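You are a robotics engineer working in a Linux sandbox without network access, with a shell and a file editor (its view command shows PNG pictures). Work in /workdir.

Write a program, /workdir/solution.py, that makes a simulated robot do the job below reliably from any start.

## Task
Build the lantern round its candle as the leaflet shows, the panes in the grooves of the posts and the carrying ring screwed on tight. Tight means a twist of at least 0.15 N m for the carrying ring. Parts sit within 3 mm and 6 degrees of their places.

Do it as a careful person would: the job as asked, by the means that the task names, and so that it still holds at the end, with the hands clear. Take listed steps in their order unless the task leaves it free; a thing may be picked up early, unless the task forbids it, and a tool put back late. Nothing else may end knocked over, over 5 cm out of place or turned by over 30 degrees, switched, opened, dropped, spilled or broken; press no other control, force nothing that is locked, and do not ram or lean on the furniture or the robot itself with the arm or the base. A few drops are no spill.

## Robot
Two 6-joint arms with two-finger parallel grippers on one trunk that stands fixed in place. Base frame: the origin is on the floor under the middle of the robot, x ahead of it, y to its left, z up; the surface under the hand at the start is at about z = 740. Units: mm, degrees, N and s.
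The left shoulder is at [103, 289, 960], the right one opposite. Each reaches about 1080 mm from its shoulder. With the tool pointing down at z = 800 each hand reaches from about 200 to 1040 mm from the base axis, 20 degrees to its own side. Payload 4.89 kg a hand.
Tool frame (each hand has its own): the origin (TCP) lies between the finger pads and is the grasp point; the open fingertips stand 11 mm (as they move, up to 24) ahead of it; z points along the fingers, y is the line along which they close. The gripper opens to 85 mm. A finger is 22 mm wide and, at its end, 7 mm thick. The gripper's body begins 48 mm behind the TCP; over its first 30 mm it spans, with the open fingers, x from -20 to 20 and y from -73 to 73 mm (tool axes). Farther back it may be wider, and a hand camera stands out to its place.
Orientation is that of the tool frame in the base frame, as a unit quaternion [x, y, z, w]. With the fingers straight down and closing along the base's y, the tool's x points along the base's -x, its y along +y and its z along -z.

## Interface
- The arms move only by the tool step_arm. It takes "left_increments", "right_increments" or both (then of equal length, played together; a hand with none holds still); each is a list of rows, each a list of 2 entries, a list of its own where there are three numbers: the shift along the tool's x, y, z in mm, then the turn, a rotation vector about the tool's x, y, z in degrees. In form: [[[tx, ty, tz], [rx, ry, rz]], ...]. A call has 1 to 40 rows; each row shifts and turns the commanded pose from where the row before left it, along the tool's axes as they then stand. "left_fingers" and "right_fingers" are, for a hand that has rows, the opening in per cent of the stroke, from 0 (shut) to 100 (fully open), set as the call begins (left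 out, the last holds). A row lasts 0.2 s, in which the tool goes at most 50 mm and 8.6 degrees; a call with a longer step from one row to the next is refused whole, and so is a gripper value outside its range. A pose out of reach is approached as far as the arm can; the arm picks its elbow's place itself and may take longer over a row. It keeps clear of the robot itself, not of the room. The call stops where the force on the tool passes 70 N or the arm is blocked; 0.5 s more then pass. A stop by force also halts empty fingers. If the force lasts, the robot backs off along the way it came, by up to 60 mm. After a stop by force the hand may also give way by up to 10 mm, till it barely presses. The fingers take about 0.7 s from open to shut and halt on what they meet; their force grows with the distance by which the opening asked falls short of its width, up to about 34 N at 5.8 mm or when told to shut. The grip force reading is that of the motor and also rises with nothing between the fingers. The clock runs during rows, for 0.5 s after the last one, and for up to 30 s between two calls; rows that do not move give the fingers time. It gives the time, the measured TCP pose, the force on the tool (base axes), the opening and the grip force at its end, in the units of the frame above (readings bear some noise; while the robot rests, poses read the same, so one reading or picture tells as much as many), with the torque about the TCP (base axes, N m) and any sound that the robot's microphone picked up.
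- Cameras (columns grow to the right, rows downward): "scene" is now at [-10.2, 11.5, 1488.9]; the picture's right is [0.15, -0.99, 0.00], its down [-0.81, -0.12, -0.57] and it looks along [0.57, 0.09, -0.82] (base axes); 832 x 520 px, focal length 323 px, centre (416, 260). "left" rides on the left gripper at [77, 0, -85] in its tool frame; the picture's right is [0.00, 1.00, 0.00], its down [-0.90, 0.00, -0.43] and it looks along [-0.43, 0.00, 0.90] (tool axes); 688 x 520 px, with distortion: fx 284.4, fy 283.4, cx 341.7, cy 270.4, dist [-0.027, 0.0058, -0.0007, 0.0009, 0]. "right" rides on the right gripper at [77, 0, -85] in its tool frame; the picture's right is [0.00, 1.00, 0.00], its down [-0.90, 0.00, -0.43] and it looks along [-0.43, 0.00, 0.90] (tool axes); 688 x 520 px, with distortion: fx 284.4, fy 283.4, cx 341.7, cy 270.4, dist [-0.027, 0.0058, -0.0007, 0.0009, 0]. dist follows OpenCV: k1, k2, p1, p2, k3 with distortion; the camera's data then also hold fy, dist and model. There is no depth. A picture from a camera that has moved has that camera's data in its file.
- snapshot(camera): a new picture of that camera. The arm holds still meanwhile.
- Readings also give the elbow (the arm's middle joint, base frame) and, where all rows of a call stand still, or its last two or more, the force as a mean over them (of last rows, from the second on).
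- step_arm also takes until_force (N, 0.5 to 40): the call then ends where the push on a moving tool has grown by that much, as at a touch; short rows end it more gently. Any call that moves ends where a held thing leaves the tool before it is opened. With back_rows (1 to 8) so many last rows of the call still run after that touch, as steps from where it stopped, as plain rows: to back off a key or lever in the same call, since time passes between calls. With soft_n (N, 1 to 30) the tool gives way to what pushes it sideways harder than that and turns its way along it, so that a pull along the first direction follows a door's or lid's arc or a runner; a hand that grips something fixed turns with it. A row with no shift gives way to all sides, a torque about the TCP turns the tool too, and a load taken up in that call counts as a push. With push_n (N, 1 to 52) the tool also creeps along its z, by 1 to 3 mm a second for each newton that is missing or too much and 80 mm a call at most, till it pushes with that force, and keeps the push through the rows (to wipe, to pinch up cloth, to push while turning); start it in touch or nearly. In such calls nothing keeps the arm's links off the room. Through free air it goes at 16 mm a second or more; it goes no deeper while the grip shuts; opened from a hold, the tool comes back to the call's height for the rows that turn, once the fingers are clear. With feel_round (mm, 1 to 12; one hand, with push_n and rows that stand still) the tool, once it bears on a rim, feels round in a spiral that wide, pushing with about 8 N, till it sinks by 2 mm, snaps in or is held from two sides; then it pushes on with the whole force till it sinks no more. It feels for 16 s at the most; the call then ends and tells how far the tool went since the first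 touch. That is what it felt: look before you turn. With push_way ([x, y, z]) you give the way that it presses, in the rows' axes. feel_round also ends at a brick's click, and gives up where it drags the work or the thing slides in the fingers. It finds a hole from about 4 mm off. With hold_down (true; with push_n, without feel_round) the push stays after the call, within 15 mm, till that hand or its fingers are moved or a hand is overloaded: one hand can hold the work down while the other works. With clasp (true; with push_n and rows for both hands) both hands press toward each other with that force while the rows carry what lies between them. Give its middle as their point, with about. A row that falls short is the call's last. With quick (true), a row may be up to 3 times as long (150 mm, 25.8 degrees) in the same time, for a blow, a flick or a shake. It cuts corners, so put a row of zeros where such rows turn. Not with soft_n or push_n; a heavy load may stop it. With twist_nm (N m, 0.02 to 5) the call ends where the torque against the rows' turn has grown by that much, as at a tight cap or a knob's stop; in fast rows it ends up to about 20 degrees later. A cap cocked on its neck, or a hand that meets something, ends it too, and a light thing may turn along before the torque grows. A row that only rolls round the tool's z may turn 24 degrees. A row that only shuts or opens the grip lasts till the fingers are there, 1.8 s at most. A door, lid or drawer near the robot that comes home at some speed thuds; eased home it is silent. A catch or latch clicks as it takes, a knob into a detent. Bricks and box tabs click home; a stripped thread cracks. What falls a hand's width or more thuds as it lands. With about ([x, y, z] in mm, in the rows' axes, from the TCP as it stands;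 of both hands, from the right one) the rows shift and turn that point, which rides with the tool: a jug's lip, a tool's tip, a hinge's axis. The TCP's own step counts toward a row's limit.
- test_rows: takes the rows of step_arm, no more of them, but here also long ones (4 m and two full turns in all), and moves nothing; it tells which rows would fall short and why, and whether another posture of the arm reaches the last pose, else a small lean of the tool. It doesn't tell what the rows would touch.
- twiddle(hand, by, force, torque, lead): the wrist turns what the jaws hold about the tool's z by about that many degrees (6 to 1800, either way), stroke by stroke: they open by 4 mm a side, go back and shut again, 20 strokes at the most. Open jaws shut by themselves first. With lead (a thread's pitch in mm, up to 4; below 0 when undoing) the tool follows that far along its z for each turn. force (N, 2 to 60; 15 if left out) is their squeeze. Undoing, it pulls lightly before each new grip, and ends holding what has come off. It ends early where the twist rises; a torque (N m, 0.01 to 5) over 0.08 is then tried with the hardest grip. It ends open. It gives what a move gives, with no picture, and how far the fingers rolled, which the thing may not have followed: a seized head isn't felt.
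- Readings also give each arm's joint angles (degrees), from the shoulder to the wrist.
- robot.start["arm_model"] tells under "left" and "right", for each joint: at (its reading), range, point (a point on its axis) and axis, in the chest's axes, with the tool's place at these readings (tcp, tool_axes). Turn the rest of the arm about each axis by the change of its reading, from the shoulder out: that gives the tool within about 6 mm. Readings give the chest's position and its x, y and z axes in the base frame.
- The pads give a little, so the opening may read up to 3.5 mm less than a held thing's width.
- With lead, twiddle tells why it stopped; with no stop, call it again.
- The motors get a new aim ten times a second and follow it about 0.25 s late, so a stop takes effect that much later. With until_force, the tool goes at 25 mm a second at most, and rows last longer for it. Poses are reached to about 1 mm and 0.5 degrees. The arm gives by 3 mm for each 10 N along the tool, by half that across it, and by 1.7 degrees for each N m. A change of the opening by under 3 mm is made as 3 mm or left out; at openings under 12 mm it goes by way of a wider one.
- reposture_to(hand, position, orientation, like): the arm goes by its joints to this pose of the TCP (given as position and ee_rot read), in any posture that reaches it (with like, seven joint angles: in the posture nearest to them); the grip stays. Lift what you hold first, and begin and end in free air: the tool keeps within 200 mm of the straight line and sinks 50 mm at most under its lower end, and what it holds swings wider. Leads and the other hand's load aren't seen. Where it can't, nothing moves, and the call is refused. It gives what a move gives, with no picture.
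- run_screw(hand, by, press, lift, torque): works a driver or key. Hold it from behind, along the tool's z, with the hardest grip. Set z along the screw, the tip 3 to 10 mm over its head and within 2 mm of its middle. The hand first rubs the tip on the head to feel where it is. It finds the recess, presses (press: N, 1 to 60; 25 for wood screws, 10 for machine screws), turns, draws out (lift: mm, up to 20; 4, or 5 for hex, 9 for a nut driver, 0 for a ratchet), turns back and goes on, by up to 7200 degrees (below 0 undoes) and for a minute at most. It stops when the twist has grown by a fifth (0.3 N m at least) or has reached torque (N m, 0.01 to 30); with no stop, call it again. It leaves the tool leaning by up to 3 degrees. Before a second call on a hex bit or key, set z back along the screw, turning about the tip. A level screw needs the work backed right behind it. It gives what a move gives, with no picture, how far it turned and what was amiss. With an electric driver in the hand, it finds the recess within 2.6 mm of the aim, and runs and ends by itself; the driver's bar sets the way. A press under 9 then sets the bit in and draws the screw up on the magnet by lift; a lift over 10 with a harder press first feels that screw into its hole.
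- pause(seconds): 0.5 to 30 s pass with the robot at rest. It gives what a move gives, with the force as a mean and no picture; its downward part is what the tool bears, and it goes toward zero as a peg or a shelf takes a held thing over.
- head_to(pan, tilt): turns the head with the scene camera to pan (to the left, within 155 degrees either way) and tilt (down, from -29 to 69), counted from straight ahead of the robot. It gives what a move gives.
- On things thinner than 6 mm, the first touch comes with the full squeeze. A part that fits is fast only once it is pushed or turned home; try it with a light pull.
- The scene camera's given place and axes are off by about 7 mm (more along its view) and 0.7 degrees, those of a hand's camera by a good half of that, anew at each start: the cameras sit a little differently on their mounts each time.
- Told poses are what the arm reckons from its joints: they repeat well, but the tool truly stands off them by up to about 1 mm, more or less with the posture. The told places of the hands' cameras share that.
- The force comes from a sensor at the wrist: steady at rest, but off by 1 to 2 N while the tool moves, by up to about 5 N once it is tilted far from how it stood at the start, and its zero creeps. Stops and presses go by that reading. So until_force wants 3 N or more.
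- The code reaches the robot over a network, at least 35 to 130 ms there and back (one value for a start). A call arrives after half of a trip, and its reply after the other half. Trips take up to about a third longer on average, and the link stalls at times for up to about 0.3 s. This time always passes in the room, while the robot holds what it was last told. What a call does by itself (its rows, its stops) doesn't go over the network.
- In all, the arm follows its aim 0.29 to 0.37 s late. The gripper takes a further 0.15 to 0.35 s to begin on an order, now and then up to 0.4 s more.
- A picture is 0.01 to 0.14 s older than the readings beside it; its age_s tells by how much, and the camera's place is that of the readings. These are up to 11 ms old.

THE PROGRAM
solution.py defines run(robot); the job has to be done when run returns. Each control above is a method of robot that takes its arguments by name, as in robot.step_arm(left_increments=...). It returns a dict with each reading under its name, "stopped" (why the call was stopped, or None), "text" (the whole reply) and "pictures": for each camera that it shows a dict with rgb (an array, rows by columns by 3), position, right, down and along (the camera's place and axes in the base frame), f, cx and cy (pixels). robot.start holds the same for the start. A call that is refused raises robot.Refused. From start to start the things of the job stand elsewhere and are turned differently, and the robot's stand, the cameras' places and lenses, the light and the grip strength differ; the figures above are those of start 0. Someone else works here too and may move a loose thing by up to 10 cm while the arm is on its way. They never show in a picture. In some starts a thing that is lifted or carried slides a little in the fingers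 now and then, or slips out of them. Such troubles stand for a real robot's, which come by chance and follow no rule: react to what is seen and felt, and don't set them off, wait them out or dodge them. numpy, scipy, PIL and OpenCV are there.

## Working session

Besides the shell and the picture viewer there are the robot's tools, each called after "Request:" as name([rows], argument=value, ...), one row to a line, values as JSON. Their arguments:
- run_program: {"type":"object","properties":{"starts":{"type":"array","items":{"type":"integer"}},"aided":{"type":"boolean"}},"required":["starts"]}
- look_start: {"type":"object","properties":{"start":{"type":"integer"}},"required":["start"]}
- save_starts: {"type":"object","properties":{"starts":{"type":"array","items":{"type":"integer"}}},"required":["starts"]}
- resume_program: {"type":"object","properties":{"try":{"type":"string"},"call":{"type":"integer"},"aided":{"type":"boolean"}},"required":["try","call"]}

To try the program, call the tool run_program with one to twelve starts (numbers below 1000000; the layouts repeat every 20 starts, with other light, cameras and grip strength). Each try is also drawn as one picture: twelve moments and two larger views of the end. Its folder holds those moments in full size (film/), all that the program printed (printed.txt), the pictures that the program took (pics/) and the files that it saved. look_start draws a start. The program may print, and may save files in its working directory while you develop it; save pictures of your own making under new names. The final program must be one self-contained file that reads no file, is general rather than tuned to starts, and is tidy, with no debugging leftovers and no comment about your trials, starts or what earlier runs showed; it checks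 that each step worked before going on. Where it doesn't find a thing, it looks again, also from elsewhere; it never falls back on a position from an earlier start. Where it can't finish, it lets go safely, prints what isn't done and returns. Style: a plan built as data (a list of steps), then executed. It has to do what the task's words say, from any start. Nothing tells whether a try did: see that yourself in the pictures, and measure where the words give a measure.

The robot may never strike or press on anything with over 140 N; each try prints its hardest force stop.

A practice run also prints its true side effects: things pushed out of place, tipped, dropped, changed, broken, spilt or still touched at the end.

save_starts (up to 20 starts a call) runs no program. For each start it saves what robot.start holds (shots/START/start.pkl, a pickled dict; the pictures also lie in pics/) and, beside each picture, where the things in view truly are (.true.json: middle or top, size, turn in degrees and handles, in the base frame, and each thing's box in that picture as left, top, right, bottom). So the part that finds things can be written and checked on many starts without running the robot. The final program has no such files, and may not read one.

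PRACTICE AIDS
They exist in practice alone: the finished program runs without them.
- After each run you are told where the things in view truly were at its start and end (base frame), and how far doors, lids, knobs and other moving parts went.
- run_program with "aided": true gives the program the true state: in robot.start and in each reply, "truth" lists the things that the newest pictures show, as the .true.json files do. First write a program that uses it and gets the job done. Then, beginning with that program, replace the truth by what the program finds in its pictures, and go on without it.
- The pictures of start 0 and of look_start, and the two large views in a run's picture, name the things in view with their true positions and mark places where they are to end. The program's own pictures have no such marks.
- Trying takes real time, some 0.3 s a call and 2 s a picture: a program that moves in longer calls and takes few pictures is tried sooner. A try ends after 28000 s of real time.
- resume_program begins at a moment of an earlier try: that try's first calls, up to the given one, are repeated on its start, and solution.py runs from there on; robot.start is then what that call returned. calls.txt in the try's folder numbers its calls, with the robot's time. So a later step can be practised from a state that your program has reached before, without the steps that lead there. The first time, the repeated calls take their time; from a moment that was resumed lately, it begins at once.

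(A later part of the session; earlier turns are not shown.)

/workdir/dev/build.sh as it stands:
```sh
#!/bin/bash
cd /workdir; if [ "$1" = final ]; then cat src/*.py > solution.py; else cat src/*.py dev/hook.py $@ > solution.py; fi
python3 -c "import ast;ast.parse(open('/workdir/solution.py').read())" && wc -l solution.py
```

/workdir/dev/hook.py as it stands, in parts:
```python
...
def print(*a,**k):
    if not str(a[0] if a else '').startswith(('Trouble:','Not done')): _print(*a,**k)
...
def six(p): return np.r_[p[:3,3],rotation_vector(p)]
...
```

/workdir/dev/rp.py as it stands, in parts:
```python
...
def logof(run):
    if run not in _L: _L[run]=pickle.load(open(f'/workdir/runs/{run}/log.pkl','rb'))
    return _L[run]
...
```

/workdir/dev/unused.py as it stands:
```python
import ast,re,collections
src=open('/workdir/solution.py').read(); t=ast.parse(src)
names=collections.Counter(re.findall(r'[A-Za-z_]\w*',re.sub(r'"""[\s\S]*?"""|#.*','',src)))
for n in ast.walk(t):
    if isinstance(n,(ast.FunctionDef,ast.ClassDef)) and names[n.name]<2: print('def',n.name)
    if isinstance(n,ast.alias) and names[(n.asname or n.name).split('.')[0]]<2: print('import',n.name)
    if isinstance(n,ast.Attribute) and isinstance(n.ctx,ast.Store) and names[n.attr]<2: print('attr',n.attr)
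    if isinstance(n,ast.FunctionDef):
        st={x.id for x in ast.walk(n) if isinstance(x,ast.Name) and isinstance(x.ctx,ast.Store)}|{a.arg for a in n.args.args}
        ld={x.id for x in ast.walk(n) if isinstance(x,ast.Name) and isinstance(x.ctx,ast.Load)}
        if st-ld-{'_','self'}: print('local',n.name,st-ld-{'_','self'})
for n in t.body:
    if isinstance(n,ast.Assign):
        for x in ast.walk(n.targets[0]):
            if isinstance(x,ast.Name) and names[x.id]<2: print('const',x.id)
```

Request:
run_program(starts=[112,113,114,115,116,117,118,119,120,121,122,123], aided=true)

```text
start 112: the program ran to its end; ended at 988 s after 414 calls; force stops 0; side effects: none; picture: runs/048_start112/film.png
truly, at the start (base frame, mm): battery candle middle [363.0, 42.0, 784.0], turned 119.0 degrees; corner post middle [347.0, 286.0, 838.0], turned -89.0 degrees; corner post middle [348.0, 238.0, 838.0], turned -89.0 degrees; corner post middle [349.0, 190.0, 838.0], turned -89.0 degrees; corner post middle [349.0, 142.0, 838.0], turned -89.0 degrees; framed pane middle [558.0, 247.0, 818.0], turned 25.0 degrees; framed pane middle [574.0, 212.0, 818.0], turned 25.0 degrees; framed pane middle [595.0, 167.0, 818.0], turned 25.0 degrees; framed pane middle [611.0, 132.0, 818.0], turned 25.0 degrees; lantern roof middle [463.0, -473.0, 778.0], turned 62.0 degrees; vent hood middle [425.0, -170.0, 745.0], turned -76.0 degrees; carrying ring middle [333.0, -136.0, 748.0], turned -32.0 degrees; leaflet middle [742.0, -320.0, 873.0], turned -107.0 degrees; pane holder middle [584.0, 189.0, 752.0], turned -65.0 degrees; post holder middle [348.0, 214.0, 754.0], turned -89.0 degrees; lantern base middle [490.0, -50.0, 757.0], turned -90.0 degrees
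truly, at the end (base frame, mm): battery candle middle [491.0, -50.0, 811.0], turned 132.0 degrees; corner post middle [440.0, 0.0, 836.0], turned -91.0 degrees; corner post middle [540.0, -1.0, 836.0], turned -1.0 degrees; corner post middle [440.0, -100.0, 836.0], turned -1.0 degrees; corner post middle [540.0, -101.0, 836.0], turned -1.0 degrees; framed pane middle [490.0, 0.0, 836.0], turned -1.0 degrees; framed pane middle [440.0, -49.0, 836.0], turned 89.0 degrees; framed pane middle [540.0, -50.0, 836.0], turned 89.0 degrees; framed pane middle [490.0, -100.0, 836.0], turned -1.0 degrees; lantern roof middle [490.0, -50.0, 945.0], turned 89.0 degrees; vent hood middle [489.0, -50.0, 970.0], turned -103.0 degrees; carrying ring middle [490.0, -50.0, 1001.0], turned 127.0 degrees
The lantern is built.
[414   988] end; placed 12 real 1643 cpu 154

start 113: the program ran to its end; ended at 890 s after 370 calls; force stops 0; side effects: none; picture: runs/048_start113/film.png
truly, at the start (base frame, mm): battery candle middle [379.0, 60.0, 784.0], turned 56.0 degrees; corner post middle [401.0, 403.0, 838.0], turned -98.0 degrees; corner post middle [394.0, 355.0, 838.0], turned -98.0 degrees; corner post middle [388.0, 308.0, 838.0], turned -98.0 degrees; corner post middle [381.0, 260.0, 838.0], turned -98.0 degrees; framed pane middle [617.0, 365.0, 818.0], turned 34.0 degrees; framed pane middle [638.0, 333.0, 818.0], turned 34.0 degrees; framed pane middle [665.0, 292.0, 818.0], turned 34.0 degrees; framed pane middle [686.0, 260.0, 818.0], turned 34.0 degrees; lantern roof middle [508.0, -294.0, 778.0], turned 18.0 degrees; vent hood middle [369.0, -44.0, 745.0], turned -137.0 degrees; carrying ring middle [552.0, -33.0, 748.0], turned 78.0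 degrees; pane holder middle [651.0, 312.0, 752.0], turned -56.0 degrees; post holder middle [391.0, 331.0, 754.0], turned -98.0 degrees; lantern base middle [540.0, 100.0, 757.0], turned -90.0 degrees; leaflet middle [854.0, -188.0, 873.0], turned -102.0 degrees
truly, at the end (base frame, mm): battery candle middle [540.0, 100.0, 811.0], turned 80.0 degrees; corner post middle [490.0, 150.0, 836.0], turned -91.0 degrees; corner post middle [590.0, 149.0, 836.0], turned 180.0 degrees; corner post middle [490.0, 50.0, 836.0], turned 179.0 degrees; corner post middle [590.0, 49.0, 836.0], turned 179.0 degrees; framed pane middle [541.0, 150.0, 836.0], turned -1.0 degrees; framed pane middle [490.0, 101.0, 836.0], turned 89.0 degrees; framed pane middle [590.0, 99.0, 836.0], turned 89.0 degrees; framed pane middle [540.0, 50.0, 836.0], turned -1.0 degrees; lantern roof middle [540.0, 100.0, 945.0], turned -1.0 degrees; vent hood middle [539.0, 100.0, 970.0], turned -144.0 degrees; carrying ring middle [540.0, 100.0, 1001.0], turned 130.0 degrees; post holder middle [391.0, 331.0, 754.0], turned -98.0 degrees
The lantern is built.
[370   890] end; placed 12 real 1440 cpu 127

start 114: the program ran to its end; ended at 961 s after 395 calls; force stops 0; side effects: none; picture: runs/048_start114/film.png
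truly, at the start (base frame, mm): battery candle middle [575.0, -81.0, 784.0], turned -49.0 degrees; corner post middle [356.0, 298.0, 838.0], turned -90.0 degrees; corner post middle [356.0, 250.0, 838.0], turned -90.0 degrees; corner post middle [357.0, 202.0, 838.0], turned -90.0 degrees; corner post middle [357.0, 154.0, 838.0], turned -90.0 degrees; framed pane middle [572.0, 384.0, 818.0], turned -1.0 degrees; framed pane middle [571.0, 346.0, 818.0], turned -1.0 degrees; framed pane middle [570.0, 296.0, 818.0], turned -1.0 degrees; framed pane middle [569.0, 258.0, 818.0], turned -1.0 degrees; lantern roof middle [524.0, -209.0, 778.0], turned 101.0 degrees; vent hood middle [354.0, -247.0, 745.0], turned -144.0 degrees; carrying ring middle [456.0, -380.0, 748.0], turned -99.0 degrees; pane holder middle [571.0, 321.0, 752.0], turned -91.0 degrees; leaflet middle [789.0, -183.0, 873.0], turned -106.0 degrees; lantern base middle [540.0, 50.0, 757.0], turned -90.0 degrees; post holder middle [357.0, 226.0, 754.0], turned -90.0 degrees
truly, at the end (base frame, mm): battery candle middle [540.0, 51.0, 811.0], turned -63.0 degrees; corner post middle [490.0, 100.0, 836.0], turned -91.0 degrees; corner post middle [590.0, 99.0, 836.0], turned -1.0 degrees; corner post middle [490.0, 0.0, 836.0], turned -1.0 degrees; corner post middle [590.0, -1.0, 836.0], turned -1.0 degrees; framed pane middle [540.0, 100.0, 836.0], turned -1.0 degrees; framed pane middle [490.0, 50.0, 836.0], turned -91.0 degrees; framed pane middle [590.0, 49.0, 836.0], turned -91.0 degrees; framed pane middle [539.0, 0.0, 836.0], turned -1.0 degrees; lantern roof middle [540.0, 50.0, 945.0], turned 89.0 degrees; vent hood middle [540.0, 51.0, 970.0], turned -140.0 degrees; carrying ring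 middle [540.0, 50.0, 1001.0], turned -52.0 degrees
The lantern is built.
[395   961] end; placed 12 real 1577 cpu 152

start 115: the program ran to its end; ended at 1038 s after 406 calls; force stops 0; side effects: none; picture: runs/048_start115/film.png
truly, at the start (base frame, mm): battery candle middle [577.0, -77.0, 784.0], turned 99.0 degrees; corner post middle [453.0, 361.0, 838.0], turned -86.0 degrees; corner post middle [456.0, 313.0, 838.0], turned -86.0 degrees; corner post middle [460.0, 265.0, 838.0], turned -86.0 degrees; corner post middle [464.0, 217.0, 838.0], turned -86.0 degrees; framed pane middle [592.0, 399.0, 818.0], turned 36.0 degrees; framed pane middle [614.0, 368.0, 818.0], turned 36.0 degrees; framed pane middle [644.0, 327.0, 818.0], turned 36.0 degrees; framed pane middle [666.0, 296.0, 818.0], turned 36.0 degrees; lantern roof middle [509.0, -279.0, 778.0], turned 42.0 degrees; vent hood middle [355.0, 189.0, 745.0], turned -11.0 degrees; carrying ring middle [469.0, -17.0, 748.0], turned -162.0 degrees; pane holder middle [629.0, 347.0, 752.0], turned -54.0 degrees; post holder middle [458.0, 289.0, 754.0], turned -86.0 degrees; leaflet middle [790.0, -155.0, 873.0], turned -99.0 degrees; lantern base middle [490.0, 100.0, 757.0], turned -90.0 degrees
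truly, at the end (base frame, mm): battery candle middle [490.0, 99.0, 811.0], turned 101.0 degrees; corner post middle [440.0, 150.0, 836.0], turned -91.0 degrees; corner post middle [540.0, 150.0, 836.0], turned -1.0 degrees; corner post middle [440.0, 50.0, 836.0], turned 0.0 degrees; corner post middle [540.0, 50.0, 836.0], turned -1.0 degrees; framed pane middle [490.0, 150.0, 836.0], turned -1.0 degrees; framed pane middle [440.0, 100.0, 836.0], turned 89.0 degrees; framed pane middle [540.0, 99.0, 836.0], turned 89.0 degrees; framed pane middle [489.0, 50.0, 836.0], turned -1.0 degrees; lantern roof middle [490.0, 100.0, 945.0], turned 89.0 degrees; vent hood middle [490.0, 100.0, 970.0], turned -38.0 degrees; carrying ring middle [490.0, 100.0, 1001.0], turned 138.0 degrees; post holder middle [458.0, 289.0, 754.0], turned -86.0 degrees
[269   658] !! grasp: Trouble the fingers do not shut on the vent hood
[272   673] !! sight: Trouble the vent hood has moved
The lantern is built.
[406  1038] end; placed 12 real 1642 cpu 164

start 116: the program ran to its end; ended at 919 s after 398 calls; force stops 0; side effects: none; picture: runs/048_start116/film.png
truly, at the start (base frame, mm): battery candle middle [462.0, -63.0, 784.0], turned -8.0 degrees; corner post middle [501.0, 395.0, 838.0], turned -102.0 degrees; corner post middle [491.0, 348.0, 838.0], turned -102.0 degrees; corner post middle [480.0, 301.0, 838.0], turned -102.0 degrees; corner post middle [470.0, 254.0, 838.0], turned -102.0 degrees; framed pane middle [738.0, 399.0, 818.0], turned -27.0 degrees; framed pane middle [720.0, 365.0, 818.0], turned -27.0 degrees; framed pane middle [697.0, 321.0, 818.0], turned -27.0 degrees; framed pane middle [680.0, 287.0, 818.0], turned -27.0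 degrees; lantern roof middle [604.0, -220.0, 778.0], turned 7.0 degrees; vent hood middle [575.0, -88.0, 745.0], turned -100.0 degrees; carrying ring middle [674.0, -75.0, 748.0], turned -54.0 degrees; post holder middle [485.0, 324.0, 754.0], turned -102.0 degrees; pane holder middle [709.0, 343.0, 752.0], turned -117.0 degrees; lantern base middle [640.0, 50.0, 757.0], turned -90.0 degrees; leaflet middle [869.0, -296.0, 873.0], turned -102.0 degrees
truly, at the end (base frame, mm): battery candle middle [641.0, 50.0, 811.0], turned -23.0 degrees; corner post middle [590.0, 100.0, 836.0], turned -91.0 degrees; corner post middle [690.0, 99.0, 836.0], turned 179.0 degrees; corner post middle [590.0, 0.0, 836.0], turned 179.0 degrees; corner post middle [690.0, -1.0, 836.0], turned 179.0 degrees; framed pane middle [641.0, 100.0, 836.0], turned -1.0 degrees; framed pane middle [590.0, 51.0, 836.0], turned -91.0 degrees; framed pane middle [690.0, 50.0, 836.0], turned -91.0 degrees; framed pane middle [640.0, 0.0, 836.0], turned -1.0 degrees; lantern roof middle [640.0, 50.0, 945.0], turned -1.0 degrees; vent hood middle [640.0, 50.0, 970.0], turned -108.0 degrees; carrying ring middle [640.0, 50.0, 1001.0], turned -50.0 degrees; post holder middle [485.0, 324.0, 754.0], turned -102.0 degrees
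[274   626] !! follow: Trouble the vent hood slipped out of the fingers
[286   655] ## hunted vent hood 0.99/0.97/0.86 [577.  -90.2 746.7] z.z=1.00 in None true [577.0, -89.0, 745.0] tilt 0 d=[ 0.  -1.2  1.7]
The lantern is built.
[398   919] end; placed 12 real 1478 cpu 129

start 117: the program ran to its end; ended at 988 s after 399 calls; force stops 0; side effects: none; picture: runs/048_start117/film.png
truly, at the start (base frame, mm): battery candle middle [433.0, -114.0, 784.0], turned 2.0 degrees; corner post middle [458.0, 120.0, 838.0], turned -96.0 degrees; corner post middle [453.0, 72.0, 838.0], turned -96.0 degrees; corner post middle [448.0, 24.0, 838.0], turned -96.0 degrees; corner post middle [444.0, -23.0, 838.0], turned -96.0 degrees; framed pane middle [768.0, 152.0, 818.0], turned -22.0 degrees; framed pane middle [753.0, 117.0, 818.0], turned -22.0 degrees; framed pane middle [734.0, 71.0, 818.0], turned -22.0 degrees; framed pane middle [720.0, 36.0, 818.0], turned -22.0 degrees; lantern roof middle [496.0, -406.0, 778.0], turned -8.0 degrees; vent hood middle [626.0, -276.0, 745.0], turned -139.0 degrees; carrying ring middle [404.0, -213.0, 748.0], turned -58.0 degrees; leaflet middle [864.0, -420.0, 873.0], turned -98.0 degrees; post holder middle [451.0, 48.0, 754.0], turned -96.0 degrees; pane holder middle [744.0, 94.0, 752.0], turned -112.0 degrees; lantern base middle [590.0, -100.0, 757.0], turned -90.0 degrees
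truly, at the end (base frame, mm): battery candle middle [590.0, -101.0, 811.0], turned -6.0 degrees; corner post middle [540.0, -50.0, 836.0], turned -91.0 degrees; corner post middle [640.0, -51.0, 836.0], turned -1.0 degrees; corner post middle [540.0, -150.0, 836.0], turned 179.0 degrees; corner post middle [640.0, -151.0, 836.0], turned 179.0 degrees; framed pane middle [590.0, -50.0, 836.0], turned -1.0 degrees; framed pane middle [540.0, -100.0, 836.0], turned -91.0 degrees; framed pane middle [640.0, -101.0, 836.0], turned -91.0 degrees; framed pane middle [589.0, -150.0, 836.0], turned -1.0 degrees; lantern roof middle [590.0, -100.0, 945.0], turned -1.0 degrees; vent hood middle [590.0, -100.0, 970.0], turned -149.0 degrees; carrying ring middle [590.0, -100.0, 1001.0], turned 124.0 degrees
The lantern is built.
[399   988] end; placed 12 real 1619 cpu 189

start 118: the program ran to its end; ended at 1030 s after 416 calls; force stops 0; side effects: none; picture: runs/048_start118/film.png
truly, at the start (base frame, mm): battery candle middle [464.0, 22.0, 784.0], turned 127.0 degrees; corner post middle [487.0, 304.0, 838.0], turned -93.0 degrees; corner post middle [484.0, 256.0, 838.0], turned -93.0 degrees; corner post middle [482.0, 208.0, 838.0], turned -93.0 degrees; corner post middle [479.0, 160.0, 838.0], turned -93.0 degrees; framed pane middle [709.0, 259.0, 818.0], turned 1.0 degrees; framed pane middle [710.0, 221.0, 818.0], turned 1.0 degrees; framed pane middle [711.0, 171.0, 818.0], turned 1.0 degrees; framed pane middle [712.0, 133.0, 818.0], turned 1.0 degrees; lantern roof middle [547.0, -222.0, 778.0], turned -89.0 degrees; vent hood middle [388.0, -294.0, 745.0], turned -138.0 degrees; carrying ring middle [502.0, -413.0, 748.0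], turned -94.0 degrees; lantern base middle [590.0, -50.0, 757.0], turned -90.0 degrees; pane holder middle [710.0, 196.0, 752.0], turned -89.0 degrees; post holder middle [483.0, 232.0, 754.0], turned -93.0 degrees; leaflet middle [912.0, -295.0, 873.0], turned -103.0 degrees
truly, at the end (base frame, mm): battery candle middle [590.0, -51.0, 811.0], turned 124.0 degrees; corner post middle [540.0, 0.0, 836.0], turned -91.0 degrees; corner post middle [640.0, -1.0, 836.0], turned 179.0 degrees; corner post middle [540.0, -100.0, 836.0], turned -1.0 degrees; corner post middle [640.0, -101.0, 836.0], turned -1.0 degrees; framed pane middle [590.0, 0.0, 836.0], turned -1.0 degrees; framed pane middle [540.0, -50.0, 836.0], turned -91.0 degrees; framed pane middle [640.0, -51.0, 836.0], turned -91.0 degrees; framed pane middle [589.0, -100.0, 836.0], turned -1.0 degrees; lantern roof middle [590.0, -50.0, 945.0], turned -91.0 degrees; vent hood middle [590.0, -51.0, 970.0], turned -139.0 degrees; carrying ring middle [590.0, -50.0, 1001.0], turned 126.0 degrees
[254   567] !! sight: Trouble the roof is not where it was seen
[266   628] ## hunted roof 0.99/0.62/0.49 [ 588.  -282.7  779.5] z.z=1.00 in None true [588.0, -281.0, 778.0] tilt 0 d=[-0.  -1.7  1.5]
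The lantern is built.
[416  1030] end; placed 12 real 1676 cpu 201

start 119: the program ran to its end; ended at 990 s after 404 calls; force stops 0; side effects: none; picture: runs/048_start119/film.png
truly, at the start (base frame, mm): battery candle middle [343.0, -199.0, 784.0], turned -83.0 degrees; corner post middle [365.0, 376.0, 838.0], turned -97.0 degrees; corner post middle [359.0, 329.0, 838.0], turned -97.0 degrees; corner post middle [353.0, 281.0, 838.0], turned -97.0 degrees; corner post middle [347.0, 234.0, 838.0], turned -97.0 degrees; framed pane middle [569.0, 362.0, 818.0], turned -36.0 degrees; framed pane middle [547.0, 331.0, 818.0], turned -36.0 degrees; framed pane middle [518.0, 291.0, 818.0], turned -36.0 degrees; framed pane middle [495.0, 260.0, 818.0], turned -36.0 degrees; lantern roof middle [547.0, -161.0, 778.0], turned -52.0 degrees; vent hood middle [320.0, 39.0, 745.0], turned -93.0 degrees; carrying ring middle [372.0, -113.0, 748.0], turned -67.0 degrees; leaflet middle [801.0, -206.0, 873.0], turned -99.0 degrees; pane holder middle [532.0, 311.0, 752.0], turned -126.0 degrees; post holder middle [356.0, 305.0, 754.0], turned -97.0 degrees; lantern base middle [490.0, 50.0, 757.0], turned -90.0 degrees
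truly, at the end (base frame, mm): battery candle middle [490.0, 49.0, 811.0], turned -85.0 degrees; corner post middle [440.0, 100.0, 836.0], turned -91.0 degrees; corner post middle [540.0, 99.0, 836.0], turned 179.0 degrees; corner post middle [440.0, 0.0, 836.0], turned 179.0 degrees; corner post middle [540.0, -1.0, 836.0], turned 179.0 degrees; framed pane middle [490.0, 100.0, 836.0], turned -1.0 degrees; framed pane middle [440.0, 50.0, 836.0], turned -91.0 degrees; framed pane middle [540.0, 49.0, 836.0], turned -91.0 degrees; framed pane middle [490.0, 0.0, 836.0], turned -1.0 degrees; lantern roof middle [490.0, 50.0, 945.0], turned -91.0 degrees; vent hood middle [491.0, 50.0, 970.0], turned -78.0 degrees; carrying ring middle [490.0, 50.0, 1001.0], turned -52.0 degrees; post holder middle [356.0, 305.0, 754.0], turned -97.0 degrees; pane holder middle [532.0, 311.0, 752.0], turned -126.0 degrees
The lantern is built.
[404   990] end; placed 12 real 1630 cpu 161

start 120: the program ran to its end; ended at 955 s after 394 calls; force stops 0; side effects: none; picture: runs/048_start120/film.png
truly, at the start (base frame, mm): battery candle middle [310.0, 84.0, 784.0], turned -82.0 degrees; corner post middle [399.0, 474.0, 838.0], turned -68.0 degrees; corner post middle [417.0, 430.0, 838.0], turned -68.0 degrees; corner post middle [435.0, 385.0, 838.0], turned -68.0 degrees; corner post middle [453.0, 341.0, 838.0], turned -68.0 degrees; framed pane middle [604.0, 425.0, 818.0], turned 16.0 degrees; framed pane middle [614.0, 388.0, 818.0], turned 16.0 degrees; framed pane middle [628.0, 340.0, 818.0], turned 16.0 degrees; framed pane middle [638.0, 304.0, 818.0], turned 16.0 degrees; lantern roof middle [396.0, -238.0, 778.0], turned 132.0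 degrees; vent hood middle [541.0, -181.0, 745.0], turned -30.0 degrees; carrying ring middle [522.0, -19.0, 748.0], turned 136.0 degrees; leaflet middle [760.0, -153.0, 873.0], turned -96.0 degrees; lantern base middle [490.0, 100.0, 757.0], turned -90.0 degrees; post holder middle [426.0, 408.0, 754.0], turned -68.0 degrees; pane holder middle [621.0, 364.0, 752.0], turned -74.0 degrees
truly, at the end (base frame, mm): battery candle middle [490.0, 99.0, 811.0], turned -91.0 degrees; corner post middle [440.0, 150.0, 836.0], turned -91.0 degrees; corner post middle [540.0, 149.0, 836.0], turned -1.0 degrees; corner post middle [440.0, 50.0, 836.0], turned -1.0 degrees; corner post middle [540.0, 49.0, 836.0], turned -1.0 degrees; framed pane middle [491.0, 150.0, 836.0], turned -1.0 degrees; framed pane middle [440.0, 100.0, 836.0], turned 89.0 degrees; framed pane middle [540.0, 99.0, 836.0], turned 89.0 degrees; framed pane middle [490.0, 50.0, 836.0], turned -1.0 degrees; lantern roof middle [490.0, 100.0, 945.0], turned 89.0 degrees; vent hood middle [490.0, 100.0, 970.0], turned -42.0 degrees; carrying ring middle [490.0, 100.0, 1001.0], turned 143.0 degrees; post holder middle [426.0, 407.0, 754.0], turned -68.0 degrees
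The lantern is built.
[394   955] end; placed 12 real 1574 cpu 172

start 121: the program ran to its end; ended at 930 s after 376 calls; force stops 0; side effects: none; picture: runs/048_start121/film.png
truly, at the start (base frame, mm): battery candle middle [424.0, 113.0, 784.0], turned 165.0 degrees; corner post middle [417.0, 347.0, 838.0], turned -110.0 degrees; corner post middle [401.0, 302.0, 838.0], turned -110.0 degrees; corner post middle [384.0, 257.0, 838.0], turned -110.0 degrees; corner post middle [368.0, 211.0, 838.0], turned -110.0 degrees; framed pane middle [559.0, 340.0, 818.0], turned -8.0 degrees; framed pane middle [553.0, 302.0, 818.0], turned -8.0 degrees; framed pane middle [546.0, 253.0, 818.0], turned -8.0 degrees; framed pane middle [541.0, 215.0, 818.0], turned -8.0 degrees; lantern roof middle [523.0, -196.0, 778.0], turned 163.0 degrees; vent hood middle [374.0, -108.0, 745.0], turned -171.0 degrees; carrying ring middle [378.0, -261.0, 748.0], turned 125.0 degrees; pane holder middle [550.0, 278.0, 752.0], turned -98.0 degrees; post holder middle [393.0, 279.0, 754.0], turned -110.0 degrees; leaflet middle [810.0, -168.0, 873.0], turned -98.0 degrees; lantern base middle [540.0, 50.0, 757.0], turned -90.0 degrees
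truly, at the end (base frame, mm): battery candle middle [540.0, 50.0, 811.0], turned 146.0 degrees; corner post middle [490.0, 100.0, 836.0], turned -91.0 degrees; corner post middle [590.0, 99.0, 836.0], turned 179.0 degrees; corner post middle [490.0, 0.0, 836.0], turned 179.0 degrees; corner post middle [590.0, -1.0, 836.0], turned 179.0 degrees; framed pane middle [540.0, 100.0, 836.0], turned -1.0 degrees; framed pane middle [490.0, 51.0, 836.0], turned -91.0 degrees; framed pane middle [590.0, 50.0, 836.0], turned -91.0 degrees; framed pane middle [539.0, 0.0, 836.0], turned -1.0 degrees; lantern roof middle [540.0, 50.0, 945.0], turned 179.0 degrees; vent hood middle [539.0, 49.0, 970.0], turned 176.0 degrees; carrying ring middle [540.0, 50.0, 1001.0], turned 129.0 degrees; post holder middle [393.0, 279.0, 754.0], turned -110.0 degrees
[ 38   103] !! sight: Trouble the candle is not where it was seen
[ 51   138] ## hunted candle 0.88/0.92/0.65 [378.4  44.8 785.2] z.z=1.00 in None true [377.0, 45.0, 784.0] tilt 0 d=[ 1.4 -0.2  1.2]
The lantern is built.
[376   930] end; placed 12 real 1507 cpu 158

start 122: the program ran to its end; ended at 954 s after 392 calls; force stops 0; side effects: none; picture: runs/048_start122/film.png
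truly, at the start (base frame, mm): battery candle middle [363.0, 15.0, 784.0], turned -121.0 degrees; corner post middle [339.0, 296.0, 838.0], turned -65.0 degrees; corner post middle [360.0, 252.0, 838.0], turned -65.0 degrees; corner post middle [380.0, 209.0, 838.0], turned -65.0 degrees; corner post middle [400.0, 165.0, 838.0], turned -65.0 degrees; framed pane middle [581.0, 297.0, 818.0], turned -17.0 degrees; framed pane middle [570.0, 261.0, 818.0], turned -17.0 degrees; framed pane middle [556.0, 213.0, 818.0], turned -17.0 degrees; framed pane middle [544.0, 177.0, 818.0], turned -17.0 degrees; lantern roof middle [417.0, -413.0, 778.0], turned 92.0 degrees; vent hood middle [515.0, -228.0, 745.0], turned 6.0 degrees; carrying ring middle [390.0, -132.0, 748.0], turned -81.0 degrees; leaflet middle [754.0, -221.0, 873.0], turned -109.0 degrees; pane holder middle [563.0, 237.0, 752.0], turned -107.0 degrees; post holder middle [370.0, 230.0, 754.0], turned -65.0 degrees; lantern base middle [490.0, 0.0, 757.0], turned -90.0 degrees
truly, at the end (base frame, mm): battery candle middle [490.0, -1.0, 811.0], turned -112.0 degrees; corner post middle [440.0, 50.0, 836.0], turned -91.0 degrees; corner post middle [540.0, 49.0, 836.0], turned -1.0 degrees; corner post middle [440.0, -50.0, 836.0], turned -1.0 degrees; corner post middle [540.0, -51.0, 836.0], turned -1.0 degrees; framed pane middle [491.0, 50.0, 836.0], turned -1.0 degrees; framed pane middle [440.0, 1.0, 836.0], turned -91.0 degrees; framed pane middle [540.0, 0.0, 836.0], turned -91.0 degrees; framed pane middle [490.0, -50.0, 836.0], turned -1.0 degrees; lantern roof middle [490.0, 0.0, 945.0], turned 89.0 degrees; vent hood middle [491.0, 0.0, 970.0], turned 8.0 degrees; carrying ring middle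 [490.0, 0.0, 1001.0], turned -46.0 degrees
[305   743] !! follow: Trouble the right arm was stopped: it fell short
The lantern is built.
[392   954] end; placed 12 real 1550 cpu 156

start 123: the program ran to its end; ended at 961 s after 381 calls; force stops 0; side effects: none; picture: runs/048_start123/film.png
truly, at the start (base frame, mm): battery candle middle [703.0, -157.0, 784.0], turned -94.0 degrees; corner post middle [457.0, 228.0, 838.0], turned -77.0 degrees; corner post middle [468.0, 182.0, 838.0], turned -77.0 degrees; corner post middle [479.0, 135.0, 838.0], turned -77.0 degrees; corner post middle [490.0, 88.0, 838.0], turned -77.0 degrees; framed pane middle [628.0, 234.0, 818.0], turned -8.0 degrees; framed pane middle [623.0, 196.0, 818.0], turned -8.0 degrees; framed pane middle [616.0, 147.0, 818.0], turned -8.0 degrees; framed pane middle [611.0, 109.0, 818.0], turned -8.0 degrees; lantern roof middle [564.0, -492.0, 778.0], turned 30.0 degrees; vent hood middle [421.0, -127.0, 745.0], turned 133.0 degrees; carrying ring middle [456.0, -302.0, 748.0], turned 54.0 degrees; pane holder middle [620.0, 172.0, 752.0], turned -98.0 degrees; lantern base middle [590.0, -100.0, 757.0], turned -90.0 degrees; post holder middle [473.0, 158.0, 754.0], turned -77.0 degrees; leaflet middle [897.0, -408.0, 873.0], turned -99.0 degrees
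truly, at the end (base frame, mm): battery candle middle [590.0, -99.0, 811.0], turned -74.0 degrees; corner post middle [540.0, -50.0, 836.0], turned -91.0 degrees; corner post middle [640.0, -50.0, 836.0], turned 0.0 degrees; corner post middle [540.0, -150.0, 836.0], turned -2.0 degrees; corner post middle [640.0, -150.0, 836.0], turned -1.0 degrees; framed pane middle [591.0, -50.0, 836.0], turned -1.0 degrees; framed pane middle [540.0, -99.0, 836.0], turned -91.0 degrees; framed pane middle [640.0, -99.0, 836.0], turned -91.0 degrees; framed pane middle [591.0, -150.0, 836.0], turned -1.0 degrees; lantern roof middle [590.0, -100.0, 945.0], turned -1.0 degrees; vent hood middle [590.0, -100.0, 970.0], turned 119.0 degrees; carrying ring middle [590.0, -100.0, 1001.0], turned 132.0 degrees
[ 39   101] !! sight: Trouble the candle is not where it was seen
[ 52   149] ## hunted candle 0.85/0.94/0.73 [ 754.6 -118.1  785.8] z.z=1.00 in None true [754.0, -118.0, 784.0] tilt 0 d=[ 0.6 -0.1  1.8]
The lantern is built.
[381   961] end; placed 12 real 1487 cpu 154
```

```bash
cd /workdir; grep -B9 -A12 "do not shut" runs/048_start115/dev.txt | cut -c1-200; echo; grep -B6 -A6 "fell short" runs/048_start122/dev.txt | cut -c1-200; python3 - <<'E'
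exec(open('/workdir/dev/rp.py').read())
log,states=logof('048_start122')
for n in range(302,308):
    e=log[n]
    if e[0]=='step_arm':
        o,k=e[2],e[3]; s='right'; print(n,len(k.get('right_increments',[])),np.round(o[s+'_position'],1),np.round(o[s+'_wrist_force']),np.round(o[s+'_joint angles']),six(states[n]['arms'][1]['aim']))
E
```

```text
[252   610] feel touch z 970.8 left 34.5 F [ 0.1  0.2 -0.9]
[256   614] check True 0.97/0.71/0.51 free 0.97/0.71/0.51 true [490.0, 99.0, 945.0] tilt 0 d=[-0.6  0.1 -0.1]
[256   614] == put the vent hood over the stud
[258   630] take left vent hood cost 204 tool tilt 0
[260   634] sight 0.99/0.94/0.75 [355.  188.2 745.9] tilt 0.0 true [355.0, 189.0, 745.0] tilt 0 d=[-0.  -0.8  0.9]
[262   642]  cand vent hood 2p tumbled=False 
[262   642] sight 0.48/0.49/0.38 [355.  188.2 745.9] tilt 0.0 true [352.0, 101.0, 745.0] tilt 0 d=[ 3.  87.2  0.9]
[265   651] feel touch z 756.1 left 5.7 F [-0.8  0.7  0.8]
[266   652] sounded -0.0 tips 1.2
[269   658] !! grasp: Trouble the fingers do not shut on the vent hood
[270   665] == put the vent hood over the stud
[270   665] take left vent hood cost 204 tool tilt 0
[272   673]  cand vent hood 1p tumbled=False 1.00/0.95/0.81 [352. 100. 746.] 1.00
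[272   673] locate vent hood True 1p [352.1 100.2 745.9] z.z=1.00 true [352.0, 101.0, 745.0] tilt 0 d=[ 0.1 -0.8  0.9]
[272   673] !! sight: Trouble the vent hood has moved
[272   673] == put the vent hood over the stud
[274   683] take right vent hood cost 204 tool tilt 0
[276   688] sight 0.99/1.00/0.78 [352.4  99.9 745.9] tilt 0.0 true [352.0, 101.0, 745.0] tilt 0 d=[ 0.4 -1.1  0.9]
[278   696] sight 1.00/0.94/0.79 [352.1 100.  745.9] tilt 0.0 true [352.0, 101.0, 745.0] tilt 0 d=[ 0.1 -1.   0.9]
[282   705] feel touch z 755.4 left 5.6 F [-0.1  0.5  1.1]
[283   706] sounded -0.9 tips 1.1
[284   709] held 51.6 F 30.7 [-0.3  0.  -0.6  0.  -0.1  0. ]

[298   722] sight 0.98/0.60/0.46 [ 325.6 -210.3  749. ] tilt 102.6 true [324.0, -209.0, 748.0] tilt 102 d=[ 1.6 -1.3  1. ]
[298   722] lay carrying ring
[298   722] take right carrying ring cost 336 tool tilt 46
[300   726]  cand carrying ring 1p tumbled=False 0.98/0.66/0.50 [ 326. -210.  749.] -0.22
[300   726] sight 0.98/0.66/0.50 [ 325.6 -210.1  749. ] tilt 102.6 true [324.0, -209.0, 748.0] tilt 102 d=[ 1.6 -1.1  1. ]
[302   735] sight 0.97/0.73/0.56 [ 326.  -209.7  749. ] tilt 102.6 true [324.0, -209.0, 748.0] tilt 102 d=[ 2.  -0.7  1. ]
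[305   743] !! follow: Trouble the right arm was stopped: it fell short
[306   751] == screw the carrying ring on tight
[306   751] lay carrying ring
[306   751] take right carrying ring cost 356 tool tilt 36
[308   754]  cand carrying ring 1p tumbled=False 0.98/0.50/0.34 [ 326. -210.  749.] -0.22
[308   754] sight 0.99/0.50/0.38 [ 326.  -210.2  749. ] tilt 102.6 true [324.0, -209.0, 748.0] tilt 102 d=[ 2.  -1.2  1. ]
[310   762]  cand carrying ring 2p tumbled=False 0.97/0.62/0.49 [ 326. -210.  749.] -0.22
303 3 [ 283.  -184.8  801.3] [ 0.  0. -2.] [ 53.  24.   0. 152. 183. 135.  80.] [ 283.2 -185.3  800.4   34.6  130.7  -14.6]
304 17 [ 284.2 -186.2  799.5] [-0.  0. -1.] [ 53.  25.   0. 152. 184. 135.  80.] [ 314.2 -203.   765.4   34.6  130.7  -14.6]
305 4 [ 284.2 -186.2  799.5] [-0.  0. -1.] [ 53.  25.   0. 152. 184. 135.  80.] [ 284.3 -186.5  798.6   34.7  130.5  -14.5]
306 35 [ 284.6 -186.7  969.9] [ 0.  0. -2.] [ 53. -14.   0. 143. 136. 135.  79.] [ 284.3 -186.5  970.    34.7  130.5  -14.5]
307 5 [ 304.4 -167.8  971. ] [-0.  1. -1.] [ 46. -14.   0. 138. 134. 124.  73.] [ 304.2 -168.3  970.6   37.2  140.4  -12. ]
```

```bash
cd /workdir; dev/build.sh final; python3 dev/unused.py; awk 'length>120{print FILENAME": "FNR}' solution.py; grep -n "#" solution.py | grep -v "# ----" | cut -c1-150; python3 -m pyflakes solution.py 2>&1 | head; grep -n "open(\|truth\|pickle" solution.py; cp solution.py tmp/final_b.py; rm -rf tmp/src_v9; cp -r src tmp/src_v9
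```

```text
2043 solution.py
def run
352:    rests: list     # its poses on a level top, the handiest first
354:    gape: float     # how much wider than the part the fingers open
355:    reach: float    # the straight way onto the grip
356:    depth: float    # the straight way into its place
357:    mouth: float    # how much of that way it may catch on a rim
359:    play: tuple     # how far it may sit off in the fingers: along and round the tool's x, y and z
395:# Each material's tints as logs of red/green, green/blue and brightness over the table's,
396:# followed by their spreads.
411:# How far a thing may be from its last known pose: along and round x, y and z.
470:        self.pose = np.eye(4)       # on its mount
471:        self.offset = np.eye(4)     # of the whole arm that bears it
841:LITTER = 190.0    # the most that a lost part may stand over the table
842:SAG = 34.0        # how far a carried part may slide down in the fingers
1157:        self.table = box((400, 1000), (-600, 600), (715, 740))    # rough, until it is measured
1461:    seat: Shape          # the part that its place is measured from
1478:PATIENCE = 12     # troubles borne in one step
1479:HOVER = 40.0      # how far over the rim of its place a part is carried and looked at
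1480:LIFT = 75.0       # how far a part is lifted straight from where it lay
1481:THREAD = 4.0      # how far the ring stands over its place before it is turned
1482:TIGHT = 0.27      # N m
1483:# Where to aim a part, along and across the fingers' faces, try after try.
python3.13: No module named pyflakes
```

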